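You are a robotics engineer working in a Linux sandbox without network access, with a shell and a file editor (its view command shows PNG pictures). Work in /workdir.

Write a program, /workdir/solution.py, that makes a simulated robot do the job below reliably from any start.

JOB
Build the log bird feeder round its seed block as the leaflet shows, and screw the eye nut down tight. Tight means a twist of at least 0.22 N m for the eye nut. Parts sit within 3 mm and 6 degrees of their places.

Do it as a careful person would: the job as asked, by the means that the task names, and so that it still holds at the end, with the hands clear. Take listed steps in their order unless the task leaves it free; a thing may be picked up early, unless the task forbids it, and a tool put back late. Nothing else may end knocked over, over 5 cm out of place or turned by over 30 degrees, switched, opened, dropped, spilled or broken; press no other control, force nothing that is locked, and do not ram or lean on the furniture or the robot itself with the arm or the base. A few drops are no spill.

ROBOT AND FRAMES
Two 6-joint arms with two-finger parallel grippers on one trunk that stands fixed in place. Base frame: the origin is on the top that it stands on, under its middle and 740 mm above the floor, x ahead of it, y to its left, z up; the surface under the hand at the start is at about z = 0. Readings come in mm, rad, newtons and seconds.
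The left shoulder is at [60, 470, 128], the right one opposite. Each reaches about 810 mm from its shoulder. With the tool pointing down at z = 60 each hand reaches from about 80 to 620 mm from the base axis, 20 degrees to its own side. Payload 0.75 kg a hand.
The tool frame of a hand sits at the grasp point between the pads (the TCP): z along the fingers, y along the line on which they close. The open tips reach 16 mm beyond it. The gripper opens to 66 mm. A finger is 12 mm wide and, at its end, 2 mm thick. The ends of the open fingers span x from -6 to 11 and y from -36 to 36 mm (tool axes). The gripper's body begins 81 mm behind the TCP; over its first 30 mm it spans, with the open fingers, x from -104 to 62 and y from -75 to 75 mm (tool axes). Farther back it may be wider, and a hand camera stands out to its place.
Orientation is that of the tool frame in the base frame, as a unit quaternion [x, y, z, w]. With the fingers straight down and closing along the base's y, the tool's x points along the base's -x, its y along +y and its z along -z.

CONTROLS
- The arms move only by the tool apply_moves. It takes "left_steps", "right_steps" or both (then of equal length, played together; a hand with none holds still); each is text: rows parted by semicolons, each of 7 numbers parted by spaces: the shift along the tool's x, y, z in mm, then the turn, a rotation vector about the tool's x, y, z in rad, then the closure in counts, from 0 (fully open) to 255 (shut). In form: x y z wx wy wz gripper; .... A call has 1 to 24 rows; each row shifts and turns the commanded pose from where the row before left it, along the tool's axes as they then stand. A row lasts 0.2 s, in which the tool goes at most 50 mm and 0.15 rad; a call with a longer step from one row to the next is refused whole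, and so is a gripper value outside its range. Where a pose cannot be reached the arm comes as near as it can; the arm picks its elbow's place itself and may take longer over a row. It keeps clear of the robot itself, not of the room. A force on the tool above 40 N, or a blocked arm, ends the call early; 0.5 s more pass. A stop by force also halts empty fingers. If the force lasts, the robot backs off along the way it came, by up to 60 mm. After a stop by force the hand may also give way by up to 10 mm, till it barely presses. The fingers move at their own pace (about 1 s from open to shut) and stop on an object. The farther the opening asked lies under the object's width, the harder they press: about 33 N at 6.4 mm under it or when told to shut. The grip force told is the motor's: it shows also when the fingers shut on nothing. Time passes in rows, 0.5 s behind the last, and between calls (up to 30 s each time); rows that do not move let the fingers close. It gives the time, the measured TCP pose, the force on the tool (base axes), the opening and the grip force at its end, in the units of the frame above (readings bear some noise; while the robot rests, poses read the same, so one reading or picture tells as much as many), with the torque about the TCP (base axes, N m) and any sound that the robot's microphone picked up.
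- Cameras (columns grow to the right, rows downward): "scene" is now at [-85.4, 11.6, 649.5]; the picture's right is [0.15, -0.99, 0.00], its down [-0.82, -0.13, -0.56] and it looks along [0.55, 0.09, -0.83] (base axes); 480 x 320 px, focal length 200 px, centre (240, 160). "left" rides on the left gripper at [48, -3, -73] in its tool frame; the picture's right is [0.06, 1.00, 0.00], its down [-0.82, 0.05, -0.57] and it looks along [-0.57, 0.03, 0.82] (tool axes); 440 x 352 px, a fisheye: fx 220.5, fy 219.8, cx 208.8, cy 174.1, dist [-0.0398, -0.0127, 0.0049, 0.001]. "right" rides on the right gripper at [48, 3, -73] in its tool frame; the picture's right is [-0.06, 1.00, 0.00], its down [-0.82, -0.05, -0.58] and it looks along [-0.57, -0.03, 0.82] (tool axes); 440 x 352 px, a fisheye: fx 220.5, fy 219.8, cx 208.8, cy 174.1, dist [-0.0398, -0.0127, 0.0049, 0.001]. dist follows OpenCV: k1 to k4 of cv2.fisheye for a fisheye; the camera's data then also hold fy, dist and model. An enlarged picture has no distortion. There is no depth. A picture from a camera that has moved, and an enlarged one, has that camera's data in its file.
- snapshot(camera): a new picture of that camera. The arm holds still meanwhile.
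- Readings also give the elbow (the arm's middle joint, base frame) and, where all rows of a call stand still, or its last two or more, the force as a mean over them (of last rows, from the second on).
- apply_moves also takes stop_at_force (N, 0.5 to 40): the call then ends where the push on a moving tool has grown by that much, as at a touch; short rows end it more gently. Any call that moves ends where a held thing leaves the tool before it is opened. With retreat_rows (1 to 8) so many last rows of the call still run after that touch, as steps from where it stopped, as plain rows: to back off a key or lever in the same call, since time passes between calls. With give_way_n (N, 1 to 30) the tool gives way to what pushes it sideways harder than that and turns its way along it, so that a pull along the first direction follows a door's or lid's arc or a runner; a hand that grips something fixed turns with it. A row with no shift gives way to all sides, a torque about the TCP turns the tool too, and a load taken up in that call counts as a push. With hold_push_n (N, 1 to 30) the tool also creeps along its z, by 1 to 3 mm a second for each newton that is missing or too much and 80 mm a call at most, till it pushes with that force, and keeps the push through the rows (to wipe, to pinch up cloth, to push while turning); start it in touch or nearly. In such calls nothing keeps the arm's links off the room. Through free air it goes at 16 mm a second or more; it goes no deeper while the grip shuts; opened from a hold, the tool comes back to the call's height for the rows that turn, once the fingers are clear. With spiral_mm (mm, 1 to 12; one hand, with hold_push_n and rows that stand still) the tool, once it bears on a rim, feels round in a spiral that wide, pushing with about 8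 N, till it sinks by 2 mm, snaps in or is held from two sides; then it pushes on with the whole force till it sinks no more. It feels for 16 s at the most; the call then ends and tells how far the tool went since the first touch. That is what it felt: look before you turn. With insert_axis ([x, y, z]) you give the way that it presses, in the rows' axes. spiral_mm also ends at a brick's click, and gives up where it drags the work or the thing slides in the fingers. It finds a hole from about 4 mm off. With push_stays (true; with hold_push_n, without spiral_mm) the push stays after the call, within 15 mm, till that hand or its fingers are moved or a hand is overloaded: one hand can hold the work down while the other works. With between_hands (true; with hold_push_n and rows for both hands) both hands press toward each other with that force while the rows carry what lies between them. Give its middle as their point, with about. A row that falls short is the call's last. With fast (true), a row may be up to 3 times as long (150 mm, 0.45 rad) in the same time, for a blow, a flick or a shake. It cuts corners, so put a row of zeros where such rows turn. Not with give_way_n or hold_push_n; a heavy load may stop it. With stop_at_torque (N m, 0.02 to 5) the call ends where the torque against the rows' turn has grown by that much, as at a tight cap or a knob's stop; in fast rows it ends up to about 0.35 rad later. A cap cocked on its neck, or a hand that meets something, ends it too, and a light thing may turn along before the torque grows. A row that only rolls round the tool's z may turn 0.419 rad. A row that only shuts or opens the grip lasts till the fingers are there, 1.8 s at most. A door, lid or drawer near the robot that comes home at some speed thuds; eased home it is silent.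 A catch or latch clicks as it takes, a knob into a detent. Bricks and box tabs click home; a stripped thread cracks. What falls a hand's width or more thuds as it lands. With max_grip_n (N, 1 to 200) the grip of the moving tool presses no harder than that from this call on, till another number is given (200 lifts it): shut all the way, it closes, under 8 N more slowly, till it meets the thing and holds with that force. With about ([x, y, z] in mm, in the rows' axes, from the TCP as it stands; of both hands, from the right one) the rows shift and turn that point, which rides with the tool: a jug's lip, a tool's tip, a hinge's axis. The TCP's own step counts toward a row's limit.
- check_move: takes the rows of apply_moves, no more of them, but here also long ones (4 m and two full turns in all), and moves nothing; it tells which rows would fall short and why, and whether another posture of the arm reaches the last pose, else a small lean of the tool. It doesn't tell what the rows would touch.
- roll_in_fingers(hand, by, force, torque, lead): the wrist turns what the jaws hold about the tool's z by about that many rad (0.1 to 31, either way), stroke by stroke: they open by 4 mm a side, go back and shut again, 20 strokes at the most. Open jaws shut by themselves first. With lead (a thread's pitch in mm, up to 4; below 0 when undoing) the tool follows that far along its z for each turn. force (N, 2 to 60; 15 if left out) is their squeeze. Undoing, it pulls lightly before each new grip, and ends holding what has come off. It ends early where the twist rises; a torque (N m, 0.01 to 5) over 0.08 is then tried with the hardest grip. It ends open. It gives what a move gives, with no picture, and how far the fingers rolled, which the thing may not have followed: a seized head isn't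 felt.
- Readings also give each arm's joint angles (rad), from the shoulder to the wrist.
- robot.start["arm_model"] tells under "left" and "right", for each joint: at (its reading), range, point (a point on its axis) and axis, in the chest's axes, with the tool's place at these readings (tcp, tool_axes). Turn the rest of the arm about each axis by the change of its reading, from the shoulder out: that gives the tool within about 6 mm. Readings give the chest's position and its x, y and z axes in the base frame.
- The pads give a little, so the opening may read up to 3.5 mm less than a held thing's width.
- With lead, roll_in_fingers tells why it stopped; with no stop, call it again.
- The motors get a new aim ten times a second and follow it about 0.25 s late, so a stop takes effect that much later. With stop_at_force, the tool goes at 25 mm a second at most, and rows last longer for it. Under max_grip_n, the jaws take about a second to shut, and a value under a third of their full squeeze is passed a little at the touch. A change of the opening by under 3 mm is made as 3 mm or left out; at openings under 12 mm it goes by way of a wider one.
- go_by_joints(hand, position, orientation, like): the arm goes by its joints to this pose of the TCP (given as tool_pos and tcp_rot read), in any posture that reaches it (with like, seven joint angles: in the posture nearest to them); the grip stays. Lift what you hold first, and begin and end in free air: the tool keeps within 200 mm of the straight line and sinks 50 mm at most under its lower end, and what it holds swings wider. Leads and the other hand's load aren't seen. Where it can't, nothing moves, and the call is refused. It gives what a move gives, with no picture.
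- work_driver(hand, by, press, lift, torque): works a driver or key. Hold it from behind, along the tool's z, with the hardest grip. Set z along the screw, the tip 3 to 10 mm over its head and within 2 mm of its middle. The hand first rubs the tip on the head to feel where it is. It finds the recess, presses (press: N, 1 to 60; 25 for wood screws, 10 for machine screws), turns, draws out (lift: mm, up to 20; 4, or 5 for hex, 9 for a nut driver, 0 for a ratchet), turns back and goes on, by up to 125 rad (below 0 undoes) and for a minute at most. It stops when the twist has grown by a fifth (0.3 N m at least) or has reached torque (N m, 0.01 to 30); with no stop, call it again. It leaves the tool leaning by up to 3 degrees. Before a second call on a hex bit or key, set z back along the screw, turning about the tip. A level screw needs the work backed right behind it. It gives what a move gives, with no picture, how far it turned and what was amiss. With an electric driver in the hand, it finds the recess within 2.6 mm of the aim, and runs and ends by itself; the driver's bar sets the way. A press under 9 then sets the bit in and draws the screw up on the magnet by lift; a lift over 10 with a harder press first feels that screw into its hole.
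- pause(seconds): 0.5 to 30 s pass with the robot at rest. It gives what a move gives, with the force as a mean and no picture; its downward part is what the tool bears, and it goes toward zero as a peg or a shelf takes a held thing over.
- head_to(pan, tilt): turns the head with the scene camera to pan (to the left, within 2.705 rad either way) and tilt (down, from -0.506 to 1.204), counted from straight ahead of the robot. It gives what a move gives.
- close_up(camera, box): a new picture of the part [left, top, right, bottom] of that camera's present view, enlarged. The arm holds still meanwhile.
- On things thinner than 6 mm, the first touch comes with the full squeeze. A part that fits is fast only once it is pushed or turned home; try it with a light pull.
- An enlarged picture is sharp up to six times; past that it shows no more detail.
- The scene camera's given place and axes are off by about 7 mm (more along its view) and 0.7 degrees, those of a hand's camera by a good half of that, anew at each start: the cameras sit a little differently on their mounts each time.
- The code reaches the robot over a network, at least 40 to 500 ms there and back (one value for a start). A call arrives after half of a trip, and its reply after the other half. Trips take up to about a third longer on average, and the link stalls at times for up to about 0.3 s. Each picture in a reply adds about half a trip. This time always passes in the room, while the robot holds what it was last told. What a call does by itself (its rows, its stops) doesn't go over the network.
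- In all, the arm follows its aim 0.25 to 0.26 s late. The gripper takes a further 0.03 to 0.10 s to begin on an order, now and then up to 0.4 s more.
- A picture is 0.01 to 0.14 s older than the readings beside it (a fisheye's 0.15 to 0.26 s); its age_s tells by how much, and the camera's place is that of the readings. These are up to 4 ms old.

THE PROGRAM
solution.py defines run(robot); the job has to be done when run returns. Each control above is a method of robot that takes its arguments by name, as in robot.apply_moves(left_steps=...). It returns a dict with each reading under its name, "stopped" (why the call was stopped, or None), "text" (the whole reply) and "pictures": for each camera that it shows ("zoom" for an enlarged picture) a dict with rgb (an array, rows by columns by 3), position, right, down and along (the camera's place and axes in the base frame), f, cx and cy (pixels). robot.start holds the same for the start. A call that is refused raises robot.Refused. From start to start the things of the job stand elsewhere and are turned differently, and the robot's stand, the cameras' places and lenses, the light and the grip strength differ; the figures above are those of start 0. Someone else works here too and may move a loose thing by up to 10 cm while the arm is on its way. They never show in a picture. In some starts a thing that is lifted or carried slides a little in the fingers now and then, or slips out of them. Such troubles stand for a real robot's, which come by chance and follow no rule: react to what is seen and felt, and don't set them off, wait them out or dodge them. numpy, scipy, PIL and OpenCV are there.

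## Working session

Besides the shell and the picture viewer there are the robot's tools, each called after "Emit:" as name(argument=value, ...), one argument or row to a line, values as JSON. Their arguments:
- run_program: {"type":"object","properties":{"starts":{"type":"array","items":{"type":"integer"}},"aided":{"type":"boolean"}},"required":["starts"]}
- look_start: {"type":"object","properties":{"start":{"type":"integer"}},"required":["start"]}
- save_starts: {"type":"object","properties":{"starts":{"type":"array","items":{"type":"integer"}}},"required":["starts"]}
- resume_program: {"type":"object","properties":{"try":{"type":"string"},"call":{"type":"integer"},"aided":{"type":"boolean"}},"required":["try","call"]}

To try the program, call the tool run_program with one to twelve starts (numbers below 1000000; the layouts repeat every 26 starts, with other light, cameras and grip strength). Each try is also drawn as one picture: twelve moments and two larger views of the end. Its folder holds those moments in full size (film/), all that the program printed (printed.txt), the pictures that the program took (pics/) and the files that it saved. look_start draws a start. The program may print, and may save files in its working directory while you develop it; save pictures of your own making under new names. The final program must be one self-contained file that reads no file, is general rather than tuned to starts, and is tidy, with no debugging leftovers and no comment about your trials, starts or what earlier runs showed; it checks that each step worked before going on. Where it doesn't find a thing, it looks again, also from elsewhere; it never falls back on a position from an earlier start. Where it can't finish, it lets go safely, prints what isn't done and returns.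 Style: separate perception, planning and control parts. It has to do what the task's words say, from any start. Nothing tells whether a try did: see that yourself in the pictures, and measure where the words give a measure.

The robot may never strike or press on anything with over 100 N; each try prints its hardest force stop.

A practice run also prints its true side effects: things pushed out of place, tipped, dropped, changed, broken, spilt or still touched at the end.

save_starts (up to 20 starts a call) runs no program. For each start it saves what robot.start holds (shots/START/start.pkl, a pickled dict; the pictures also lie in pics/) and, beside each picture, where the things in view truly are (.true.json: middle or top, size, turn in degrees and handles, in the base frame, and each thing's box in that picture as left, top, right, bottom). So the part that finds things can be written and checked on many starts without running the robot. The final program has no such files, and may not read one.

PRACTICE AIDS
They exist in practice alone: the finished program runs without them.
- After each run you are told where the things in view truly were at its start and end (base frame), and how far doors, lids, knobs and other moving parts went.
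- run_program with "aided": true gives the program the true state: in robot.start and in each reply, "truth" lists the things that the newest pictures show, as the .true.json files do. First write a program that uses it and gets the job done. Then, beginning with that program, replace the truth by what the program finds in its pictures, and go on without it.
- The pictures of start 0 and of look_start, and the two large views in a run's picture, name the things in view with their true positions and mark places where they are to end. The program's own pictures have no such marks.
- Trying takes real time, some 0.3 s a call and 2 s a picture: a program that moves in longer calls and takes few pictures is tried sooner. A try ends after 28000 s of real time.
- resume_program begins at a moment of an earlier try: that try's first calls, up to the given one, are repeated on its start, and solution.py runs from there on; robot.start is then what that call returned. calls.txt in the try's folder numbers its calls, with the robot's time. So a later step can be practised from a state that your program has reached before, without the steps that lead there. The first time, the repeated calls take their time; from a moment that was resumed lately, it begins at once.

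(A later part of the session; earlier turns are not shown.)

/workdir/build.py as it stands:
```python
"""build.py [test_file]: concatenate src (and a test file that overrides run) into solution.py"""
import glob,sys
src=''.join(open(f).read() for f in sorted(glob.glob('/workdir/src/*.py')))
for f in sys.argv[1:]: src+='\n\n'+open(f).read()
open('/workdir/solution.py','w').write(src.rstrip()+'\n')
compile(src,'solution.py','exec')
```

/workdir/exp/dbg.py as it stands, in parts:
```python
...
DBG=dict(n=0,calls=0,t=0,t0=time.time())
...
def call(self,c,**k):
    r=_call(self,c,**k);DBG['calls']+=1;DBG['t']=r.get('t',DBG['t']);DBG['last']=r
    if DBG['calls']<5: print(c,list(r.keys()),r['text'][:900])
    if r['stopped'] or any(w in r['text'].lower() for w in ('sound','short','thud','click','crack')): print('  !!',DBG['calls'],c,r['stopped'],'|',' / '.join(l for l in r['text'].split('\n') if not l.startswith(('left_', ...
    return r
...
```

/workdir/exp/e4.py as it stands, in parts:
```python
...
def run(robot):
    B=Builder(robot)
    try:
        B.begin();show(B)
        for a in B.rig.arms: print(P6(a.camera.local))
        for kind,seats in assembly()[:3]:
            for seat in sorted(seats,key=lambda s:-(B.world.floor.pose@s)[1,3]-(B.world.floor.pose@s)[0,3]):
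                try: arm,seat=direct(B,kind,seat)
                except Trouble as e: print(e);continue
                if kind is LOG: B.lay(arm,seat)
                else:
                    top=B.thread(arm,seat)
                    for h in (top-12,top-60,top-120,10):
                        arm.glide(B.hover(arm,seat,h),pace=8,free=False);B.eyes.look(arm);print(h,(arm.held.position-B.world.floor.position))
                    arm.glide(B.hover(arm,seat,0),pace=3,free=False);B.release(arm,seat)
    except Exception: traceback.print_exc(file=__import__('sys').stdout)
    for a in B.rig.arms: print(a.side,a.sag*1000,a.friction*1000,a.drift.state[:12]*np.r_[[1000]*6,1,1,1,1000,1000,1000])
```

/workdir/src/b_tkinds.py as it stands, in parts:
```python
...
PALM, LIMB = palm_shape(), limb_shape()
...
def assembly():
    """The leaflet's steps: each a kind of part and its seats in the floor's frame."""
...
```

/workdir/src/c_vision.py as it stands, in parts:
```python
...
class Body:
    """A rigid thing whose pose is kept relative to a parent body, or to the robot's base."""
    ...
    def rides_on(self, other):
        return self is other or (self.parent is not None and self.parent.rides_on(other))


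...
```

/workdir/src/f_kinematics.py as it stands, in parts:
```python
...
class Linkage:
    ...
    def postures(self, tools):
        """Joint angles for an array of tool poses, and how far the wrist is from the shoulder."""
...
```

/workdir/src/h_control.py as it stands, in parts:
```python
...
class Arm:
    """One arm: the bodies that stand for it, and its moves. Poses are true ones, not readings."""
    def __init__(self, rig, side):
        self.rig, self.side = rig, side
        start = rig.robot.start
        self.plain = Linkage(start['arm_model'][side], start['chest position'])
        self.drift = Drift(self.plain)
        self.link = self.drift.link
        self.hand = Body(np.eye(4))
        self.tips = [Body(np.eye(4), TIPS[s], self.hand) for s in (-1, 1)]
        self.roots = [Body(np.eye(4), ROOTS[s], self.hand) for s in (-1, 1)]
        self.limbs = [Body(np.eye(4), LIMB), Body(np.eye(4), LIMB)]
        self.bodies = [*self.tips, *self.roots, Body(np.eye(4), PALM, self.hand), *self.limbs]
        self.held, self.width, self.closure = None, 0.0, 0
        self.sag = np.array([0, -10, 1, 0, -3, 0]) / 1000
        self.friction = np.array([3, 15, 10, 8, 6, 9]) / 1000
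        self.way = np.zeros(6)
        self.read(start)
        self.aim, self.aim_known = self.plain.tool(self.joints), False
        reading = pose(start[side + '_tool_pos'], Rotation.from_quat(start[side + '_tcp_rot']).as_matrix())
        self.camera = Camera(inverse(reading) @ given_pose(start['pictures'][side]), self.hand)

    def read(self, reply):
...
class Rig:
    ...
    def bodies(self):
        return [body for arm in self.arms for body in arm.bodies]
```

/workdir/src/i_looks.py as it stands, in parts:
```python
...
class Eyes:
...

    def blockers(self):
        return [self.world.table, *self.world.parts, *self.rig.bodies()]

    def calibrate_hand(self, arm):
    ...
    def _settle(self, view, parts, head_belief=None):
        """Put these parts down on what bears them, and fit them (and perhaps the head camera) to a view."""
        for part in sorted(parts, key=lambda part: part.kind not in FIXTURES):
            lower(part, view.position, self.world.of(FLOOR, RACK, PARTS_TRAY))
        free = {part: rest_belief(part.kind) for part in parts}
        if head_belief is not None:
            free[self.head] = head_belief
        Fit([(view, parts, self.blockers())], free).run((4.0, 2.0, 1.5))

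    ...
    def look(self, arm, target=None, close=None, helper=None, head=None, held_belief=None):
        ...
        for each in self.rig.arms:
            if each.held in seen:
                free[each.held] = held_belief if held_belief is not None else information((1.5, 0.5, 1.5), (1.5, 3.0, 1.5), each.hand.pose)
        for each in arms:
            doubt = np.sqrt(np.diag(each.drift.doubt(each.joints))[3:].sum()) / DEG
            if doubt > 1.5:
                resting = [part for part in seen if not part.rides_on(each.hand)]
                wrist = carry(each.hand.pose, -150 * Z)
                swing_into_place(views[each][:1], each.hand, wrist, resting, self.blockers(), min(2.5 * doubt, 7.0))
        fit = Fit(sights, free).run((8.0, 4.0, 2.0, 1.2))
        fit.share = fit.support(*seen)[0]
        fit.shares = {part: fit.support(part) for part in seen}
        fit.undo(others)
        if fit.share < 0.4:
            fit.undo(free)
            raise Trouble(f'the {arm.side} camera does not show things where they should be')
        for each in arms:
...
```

View /workdir/m.png

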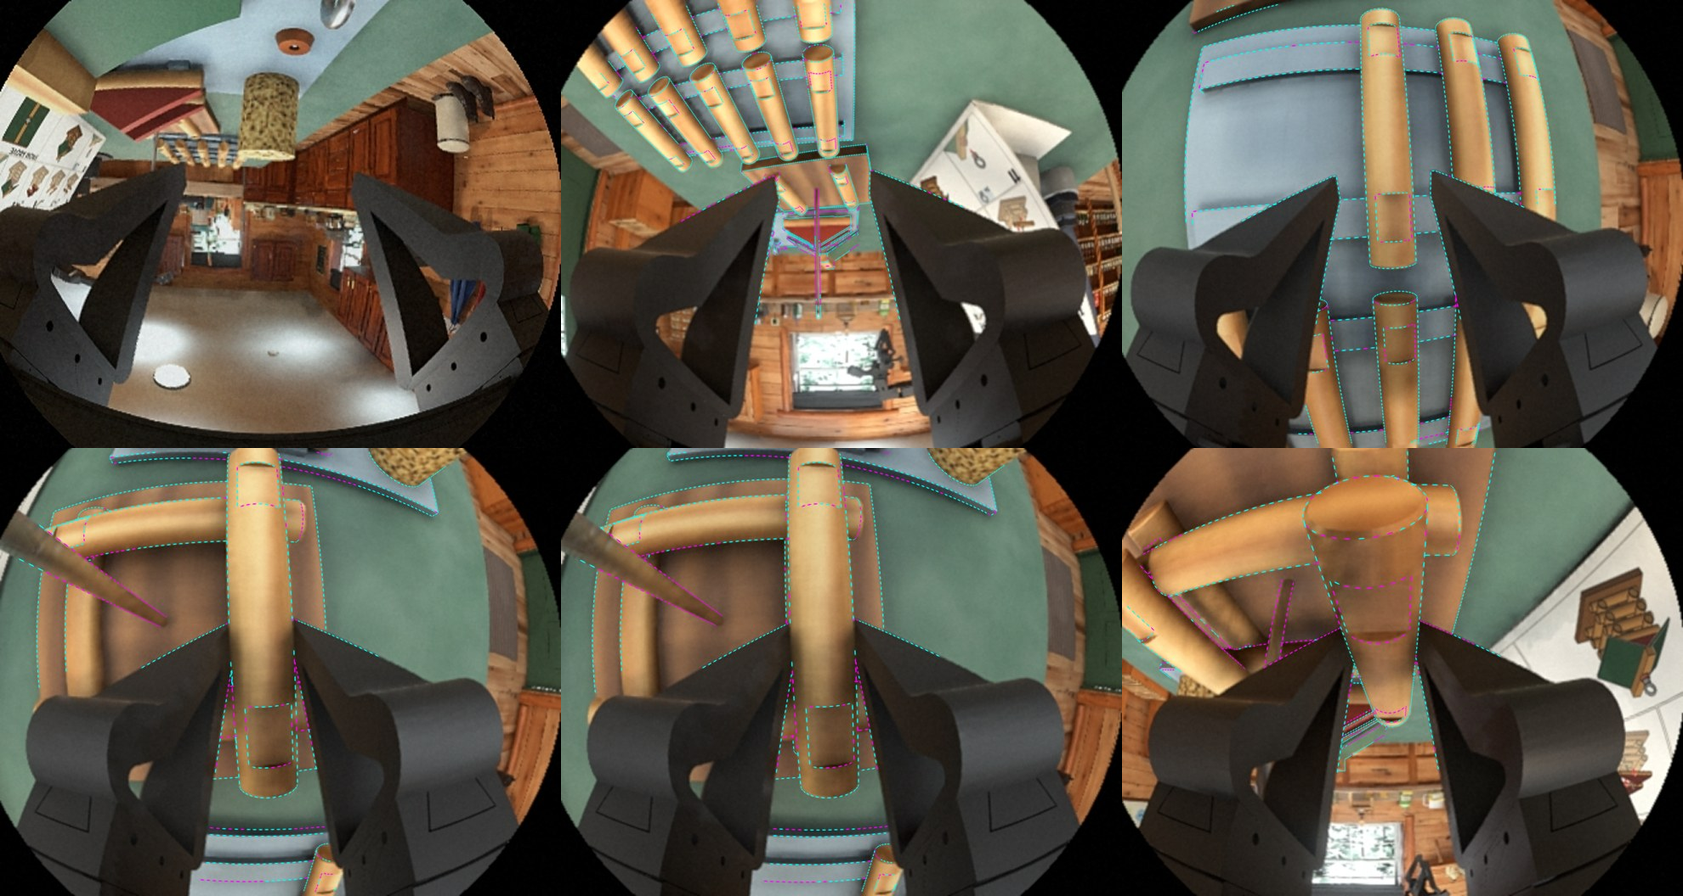

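```bash
cd /workdir && python3 - <<'E'
s=open('/workdir/src/h_control.py').read()
s=s.replace('''        self.bodies = [*self.tips, *self.roots, Body(np.eye(4), PALM, self.hand), *self.limbs]
''','''        self.palm = Body(np.eye(4), PALM, self.hand)
        self.bodies = [*self.tips, *self.roots, self.palm, *self.limbs]
''')
open('/workdir/src/h_control.py','w').write(s)
s=open('/workdir/src/i_looks.py').read()
s=s.replace('''    def blockers(self):
        return [self.world.table, *self.world.parts, *self.rig.bodies()]
''','''    def blockers(self, view):
        """All that may hide something from a view."""
        own = [arm.palm for arm in self.rig.arms if view.rides_on(arm.hand)]
        return [self.world.table, *self.world.parts, *(body for body in self.rig.bodies() if body not in own)]
''')
s=s.replace("resting, self.blockers(),","resting, self.blockers(views[each][0]),").replace("self.blockers()","self.blockers(view)")
open('/workdir/src/i_looks.py','w').write(s)
s=open('/workdir/exp/dbg.py').read()
s=s.replace("\n    if DBG['calls']<5: print(c,list(r.keys()),r['text'][:900])","")
s+='''_send=Arm.send;JL=[]
def send(self,aims,**k):
    q0=self.joints;r=_send(self,aims,**k)
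    JL.append((self.side,q0,self.plain.postures(np.array(aims))[0],self.joints,DBG['calls'],self.held is not None));pickle.dump(JL,open('joints.pkl','wb'));return r
Arm.send=send
_follow=Arm.follow;FL={}
def follow(self,p,*a,**k):
    try: return _follow(self,p,*a,**k)
    finally: FL[DBG['calls']]=p[-1];pickle.dump(FL,open('goals.pkl','wb'))
Arm.follow=follow
'''
open('/workdir/exp/dbg.py','w').write(s)
s=open('/workdir/exp/e4.py').read()
s=s.replace("assembly()[:3]","assembly()[:2]")
open('/workdir/exp/e4.py','w').write(s)
E
python3 build.py exp/dbg.py exp/e4.py
```

```text
(no output)
```

Emit:
run_program(
  starts=[1,28],
)

```text
start 1: the program ran to its end; ended at 271 s after 160 calls; force stops 0; side effects: none; picture: runs/015_start1/film.png
truly, at the start (base frame, mm): feeder floor middle [447.0, 13.0, 103.0], turned 99.0 degrees; notched log middle [598.0, -336.0, 26.0], turned 90.0 degrees; notched log middle [598.0, -184.0, 26.0], turned 90.0 degrees; notched log middle [554.0, -336.0, 26.0], turned 90.0 degrees; notched log middle [554.0, -184.0, 26.0], turned 90.0 degrees; notched log middle [510.0, -336.0, 26.0], turned 90.0 degrees; notched log middle [510.0, -184.0, 26.0], turned 90.0 degrees; notched log middle [466.0, -336.0, 26.0], turned 90.0 degrees; notched log middle [466.0, -184.0, 26.0], turned 90.0 degrees; notched log middle [422.0, -336.0, 26.0], turned 90.0 degrees; notched log middle [422.0, -184.0, 26.0], turned 90.0 degrees; seed block middle [591.0, 172.0, 49.0], turned 91.0 degrees; gable middle [458.0, 150.0, 46.0], turned -179.0 degrees; gable middle [458.0, 194.0, 46.0], turned -179.0 degrees; feeder roof middle [455.0, 366.0, 47.0], turned -176.0 degrees; copper collar middle [590.0, 262.0, 16.0],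 turned 91.0 degrees
truly, at the end (base frame, mm): feeder floor middle [449.0, 12.0, 103.0], turned 99.0 degrees; notched log middle [598.0, -336.0, 26.0], turned 90.0 degrees; notched log middle [442.0, 57.0, 35.0], turned 9.0 degrees; notched log middle [554.0, -336.0, 26.0], turned 90.0 degrees; notched log middle [457.0, -32.0, 35.0], turned 9.0 degrees; notched log middle [510.0, -184.0, 26.0], turned 90.0 degrees; notched log middle [466.0, -184.0, 26.0], turned 90.0 degrees; notched log middle [422.0, -336.0, 26.0], turned 90.0 degrees; notched log middle [422.0, -184.0, 26.0], turned 90.0 degrees; seed block middle [451.0, 13.0, 53.0], turned -9.0 degrees; gable middle [458.0, 150.0, 46.0], turned -179.0 degrees; gable middle [458.0, 194.0, 46.0], turned -179.0 degrees; feeder roof middle [455.0, 366.0, 47.0], turned -176.0 degrees; copper collar middle [590.0, 262.0, 16.0], turned 91.0 degrees; eye nut middle [589.0, 342.0, 33.0], turned 91.0 degrees; bird feeder leaflet middle [205.0, 42.0, 133.0], turned 83.0 degrees
3  0.1] floor [ 0.2 -0.1  0.1]
10 [ 1.9 -0.2 62.4]
  L15 c100 l share 0.72  hand [-0.2  0.4 -0.9  0.1  0.1  0. ] floor [ 0.5 -0.7 -0. ]
    seated (np.float64(0.36905148635237717), np.float64(424.42807964913277))
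log cost 3.73166512122254 right [ 597.8 -168.9   25.7  -90.4   -0.6    1. ] tool [ 597.4 -203.1   36.6  -89.6   38.4 -178.7] -> [ 405.3   64.5   45.2 -170.6   38.9 -180. ] t 146.2 208.5403344631195
  L16 c105 r share 0.83  hand [-0.8 14.8 -0.5  0.1 -0.8 -0.6] floor [0.1 0.6 0. ]
  L17 c107 r share 0.80 0.88 hand [ 0.5  1.   0.5  0.1 -0.   0. ] floor [0. 0. 0.]
  grip right 21.0 19.0
  L18 c121 r share 0.78 0.78 hand [ 4.3  3.6  1.4 -0.6  0.3 -0.2] held [ 0.6 -0.5 -0.2 -0.  -0.2  0.4] floor [ 0.6  0.4 -0.1]
  L19 c123 r share 0.75 0.67 hand [-0.1 -0.4 -0.9 -0.  -0.1  0. ] held [ 0.  -0.1  0.1 -0.   0.   0.1] floor [-0.4  0.2 -0.1]
  L20 c129 r share 0.76 0.66 hand [0.5 0.4 1.  0.  0.  0. ] held [ 0.1 -0.  -0.1 -0.1  0.1  0.1] floor [-0.3  0.   0.1]
    align [[0.9, -0.9, 9.1], [0.8, -0.6, 8.8]]
  L21 c131 r share 0.76 0.64 hand [-0.1 -0.  -0.8 -0.   0.  -0. ] held [ 0.  -0.  -0.  -0.1 -0.   0.1] floor [0.3 0.2 0.1]
    align [[-0.2, -0.5, 7.6], [-0.2, -0.2, 7.7]]
  L22 c135 r share 0.79  hand [-0.4  0.1  0.  -0.1  0.1  0.1] floor [ 0.4 -0.  -0.2]
    seated (np.float64(0.7483722513966107), np.float64(328.13160743323175))
log cost 2.7639227716433443 right [ 553.1 -169.2   25.9  -89.6   -0.1    2.4] tool [ 554.3 -199.8   33.5   85.6  -31.6 -171. ] -> [ 424.3  -23.4   42.4    3.1  -31.5 -168.5] t 213.7 281.7047517299652
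  L23 c139 r share 0.88 0.97 hand [-0.3 -0.5  0.   0.  -0.  -0.1] floor [-0.3 -0.8  0. ]
  L24 c141 r share 0.88 0.97 hand [ 0.3  0.1  0.2  0.  -0.1 -0. ] floor [-0.5 -0.2  0. ]
  grip right 20.6 19.6
  L25 c153 r share 0.73 0.70 hand [ 0.1 -1.7 -2.  -0.2 -0.9  0. ] held [ 0.3 -0.  -0.4 -0.5 -0.   0.1] floor [ 1.3 -0.1 -0.2]
  L26 c156 r share 0.71 0.64 hand [-0.   0.1 -0.4 -0.   0.   0. ] held [ 0.1  0.  -0.2 -0.3 -0.3 -0.2] floor [ 0.2 -0.   0.1]
    align [[-0.0, -0.1, 7.6], [-0.1, 0.1, 7.9]]
  L27 c160 r share 0.74  hand [-0.6  0.2 -0.   0.  -0.1  0. ] floor [-0.  -0.5  0.3]
    seated (np.float64(0.7966315123797463), np.float64(453.00997451520374))
left [ 2.2 -5.8 -8.4  4.2 -3.3 -0.8] [1.9 8.8 7.4 5.8 4.2 6.1] [ -4.4 -12.4  23.3  -7.    0.3  15.3  -0.6  10.1  -0.1  -0.9   0.2   0.8]
right [ -1.  -20.8  -8.7  -3.6  -2.   -7.4] [ 4.1 14.1  8.   2.4  3.7  6.6] [  5.4   3.4  -5.7  -3.3 -20.1   7.5  -4.9  11.5  -1.5   3.5  -1.4   1.5]

start 28: the program ran to its end; ended at 164 s after 100 calls; force stops 0; side effects: lf log9 is still touched; picture: runs/015_start28/film.png
truly, at the start (base frame, mm): feeder floor middle [447.0, 12.0, 103.0], turned 88.0 degrees; notched log middle [598.0, -336.0, 26.0], turned 90.0 degrees; notched log middle [598.0, -184.0, 26.0], turned 90.0 degrees; notched log middle [554.0, -336.0, 26.0], turned 90.0 degrees; notched log middle [554.0, -184.0, 26.0], turned 90.0 degrees; notched log middle [510.0, -336.0, 26.0], turned 90.0 degrees; notched log middle [510.0, -184.0, 26.0], turned 90.0 degrees; notched log middle [466.0, -336.0, 26.0], turned 90.0 degrees; notched log middle [466.0, -184.0, 26.0], turned 90.0 degrees; notched log middle [422.0, -336.0, 26.0], turned 90.0 degrees; notched log middle [422.0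, -184.0, 26.0], turned 90.0 degrees; seed block middle [700.0, 167.0, 26.0], turned -83.0 degrees; gable middle [458.0, 150.0, 46.0], turned 177.0 degrees; gable middle [461.0, 194.0, 46.0], turned 177.0 degrees; feeder roof middle [412.0, 348.0, 47.0], turned 87.0 degrees; copper collar middle [598.0, 252.0, 16.0], turned 87.0 degrees
truly, at the end (base frame, mm): feeder floor middle [446.0, 12.0, 103.0], turned 88.0 degrees; notched log middle [598.0, -336.0, 26.0], turned 90.0 degrees; notched log middle [598.0, -184.0, 26.0], turned 90.0 degrees; notched log middle [554.0, -336.0, 26.0], turned 90.0 degrees; notched log middle [554.0, -184.0, 26.0], turned 90.0 degrees; notched log middle [510.0, -336.0, 26.0], turned 90.0 degrees; notched log middle [510.0, -184.0, 26.0], turned 90.0 degrees; notched log middle [466.0, -336.0, 26.0], turned 90.0 degrees; notched log middle [466.0, -184.0, 26.0], turned 90.0 degrees; notched log middle [422.0, -336.0, 26.0], turned 90.0 degrees; notched log middle [422.0, -182.0, 43.0], turned 90.0 degrees; seed block middle [445.0, 10.0, 53.0], turned 64.0 degrees; gable middle [458.0, 150.0, 46.0], turned 177.0 degrees; gable middle [461.0, 194.0, 46.0], turned 177.0 degrees; feeder roof middle [412.0, 348.0, 47.0], turned 87.0 degrees; copper collar middle [598.0, 252.0, 16.0], turned 87.0 degrees

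  L7 c55 l share 0.79 0.83 hand [-0.2  0.1 -0.6  0.2  0.   0. ] held [-0.1 -0.  -0.4  0.1 -0.6 -0.1] floor [-0.1  0.1 -0. ]
    align [[-0.8, 1.6, 194.1]]
  L8 c62 l share 0.79 0.83 hand [ 0.4  0.1  0.3 -0.   0.   0. ] held [ 0.  -0.1  0.1  0.2  0.1  0.2] floor [-0.  0. -0.]
    align [[-1.4, 0.4, 195.2]]
  L9 c69 l share 0.79 0.83 hand [-0.2 -0.3  0.1 -0.   0.   0. ] held [-0.1  0.1 -0.  -0.1 -0.1 -0.2] floor [ 0.  0. -0.]
    align [[1.0, 1.2, 195.1]]
  L10 c72 l share 0.79 0.84 hand [-0.3 -0.2 -0.1  0.  -0.  -0.1] held [-0.   0.1 -0.1 -0.1 -0.1 -0.2] floor [-0. -0.  0.]
    align [[-0.2, -0.6, 195.5]]
  L11 c74 l share 0.77 0.90 hand [-0.2 -0.   0.1 -0.   0.  -0. ] held [ 0.3  0.   0.5 -0.   1.1 -0. ] floor [0.1 0.  0. ]
179.7 [  0.3  -1.1 232.5]
  L12 c76 l share 0.77 0.90 hand [ 0.  -0.2  0.   0.  -0.   0. ] held [ 0.1 -0.  -0.1  0.  -0.7  0. ] floor [-0.3 -0.3  0. ]
131.7 [  1.6   0.  182.3]
  L13 c78 l share 0.75 0.95 hand [-0.8 -0.1  0.   0.1  0.1 -0.1] held [-0.  -0.  -0.   0.   0.1  0. ] floor [-0.1  0.5  0.1]
71.69999999999999 [  0.5  -1.2 124.5]
  L14 c80 l share 0.72 0.96 hand [-0.5  0.1 -0.6 -0.1 -0.1 -0. ] held [ 0.1  0.   0.  -0.   0.3 -0. ] floor [ 0.  -0.2 -0.2]
10 [ 0.3 -0.6 62.8]
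  L15 c84 l share 0.68  hand [ 0.1  0.2  0.1  0.   0.  -0. ] floor [-0.4 -0.6  0. ]
    seated (np.float64(0.3550698039335833), np.float64(349.5278188507379))
log cost 10.468486568957832 left [ 420.1 -182.8   25.8   90.6   -0.1   -0.4] tool [ 417.5 -119.8   36.8   84.2   31.3  167.9] -> [381.1  58.4  45.6 172.3  31.5 168.3] t 131.1 182.93516325950623
  L16 c88 l share 0.74 0.87 hand [ 0.2 -0.2 -0.8  0.2  0.1  0.1] floor [ 0.3 -0.1  0.1]
  grip left 20.9 19.1
Traceback (most recent call last):
  File "solution.py", line 1841, in run
    if kind is LOG: B.lay(arm,seat)
                    ~~~~~^^^^^^^^^^
  File "solution.py", line 1744, in lay
    self.approach(arm, self.hover(arm, seat, 25))
    ~~~~~~~~~~~~~^^^^^^^^^^^^^^^^^^^^^^^^^^^^^^^^
  File "solution.py", line 1695, in approach
    arm.travel(station, self.space(arm))
    ~~~~~~~~~~^^^^^^^^^^^^^^^^^^^^^^^^^^
  File "solution.py", line 1467, in travel
    raise Trouble(f'no free path for the {self.side} arm')
<run_path>.Trouble: no free path for the left arm
left [  0.6 -29.1 -11.7   3.4  -1.8  -0.9] [ 2.  16.6  3.5  1.4  2.   1. ] [  9.4  -0.2  -2.8 -54.7  39.   29.7   1.1  -2.3   1.4   3.6   2.8  -1.5]
right [  0. -10.   1.   0.  -3.   0.] [ 3. 15. 10.  8.  6.  9.] [0. 0. 0. 0. 0. 0. 0. 0. 0. 0. 0. 0.]
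```

```bash
cd /workdir && ls && wc -l src/*.py exp/*.py
```

```text
build.py
dev.py
dimfit.py
exp
found.pkl
groups.pkl
groups2.pkl
groups3.pkl
kin.py
layouts.py
m.png
m0.png
m1.png
m2.png
mont.py
pics
recs.pkl
runs
shots
solution.py
src
start0
summ.py
t1.py
t10.py
t11.py
t12.py
t13.py
t14.py
t15.py
t16.py
t17.py
t2.py
t3.py
t4.py
t5.py
t6.py
t7.py
t8.py
t9.py
  269 src/a_geometry.py
  166 src/b_shapes.py
  110 src/b_tkinds.py
  338 src/c_vision.py
  173 src/d_search.py
   68 src/f_kinematics.py
  155 src/g_planning.py
  222 src/h_control.py
  145 src/i_looks.py
  115 src/j_job.py
   53 exp/dbg.py
   23 exp/e1.py
   12 exp/e2.py
   14 exp/e3.py
   30 exp/e4.py
   26 exp/simple.py
 1919 total
```

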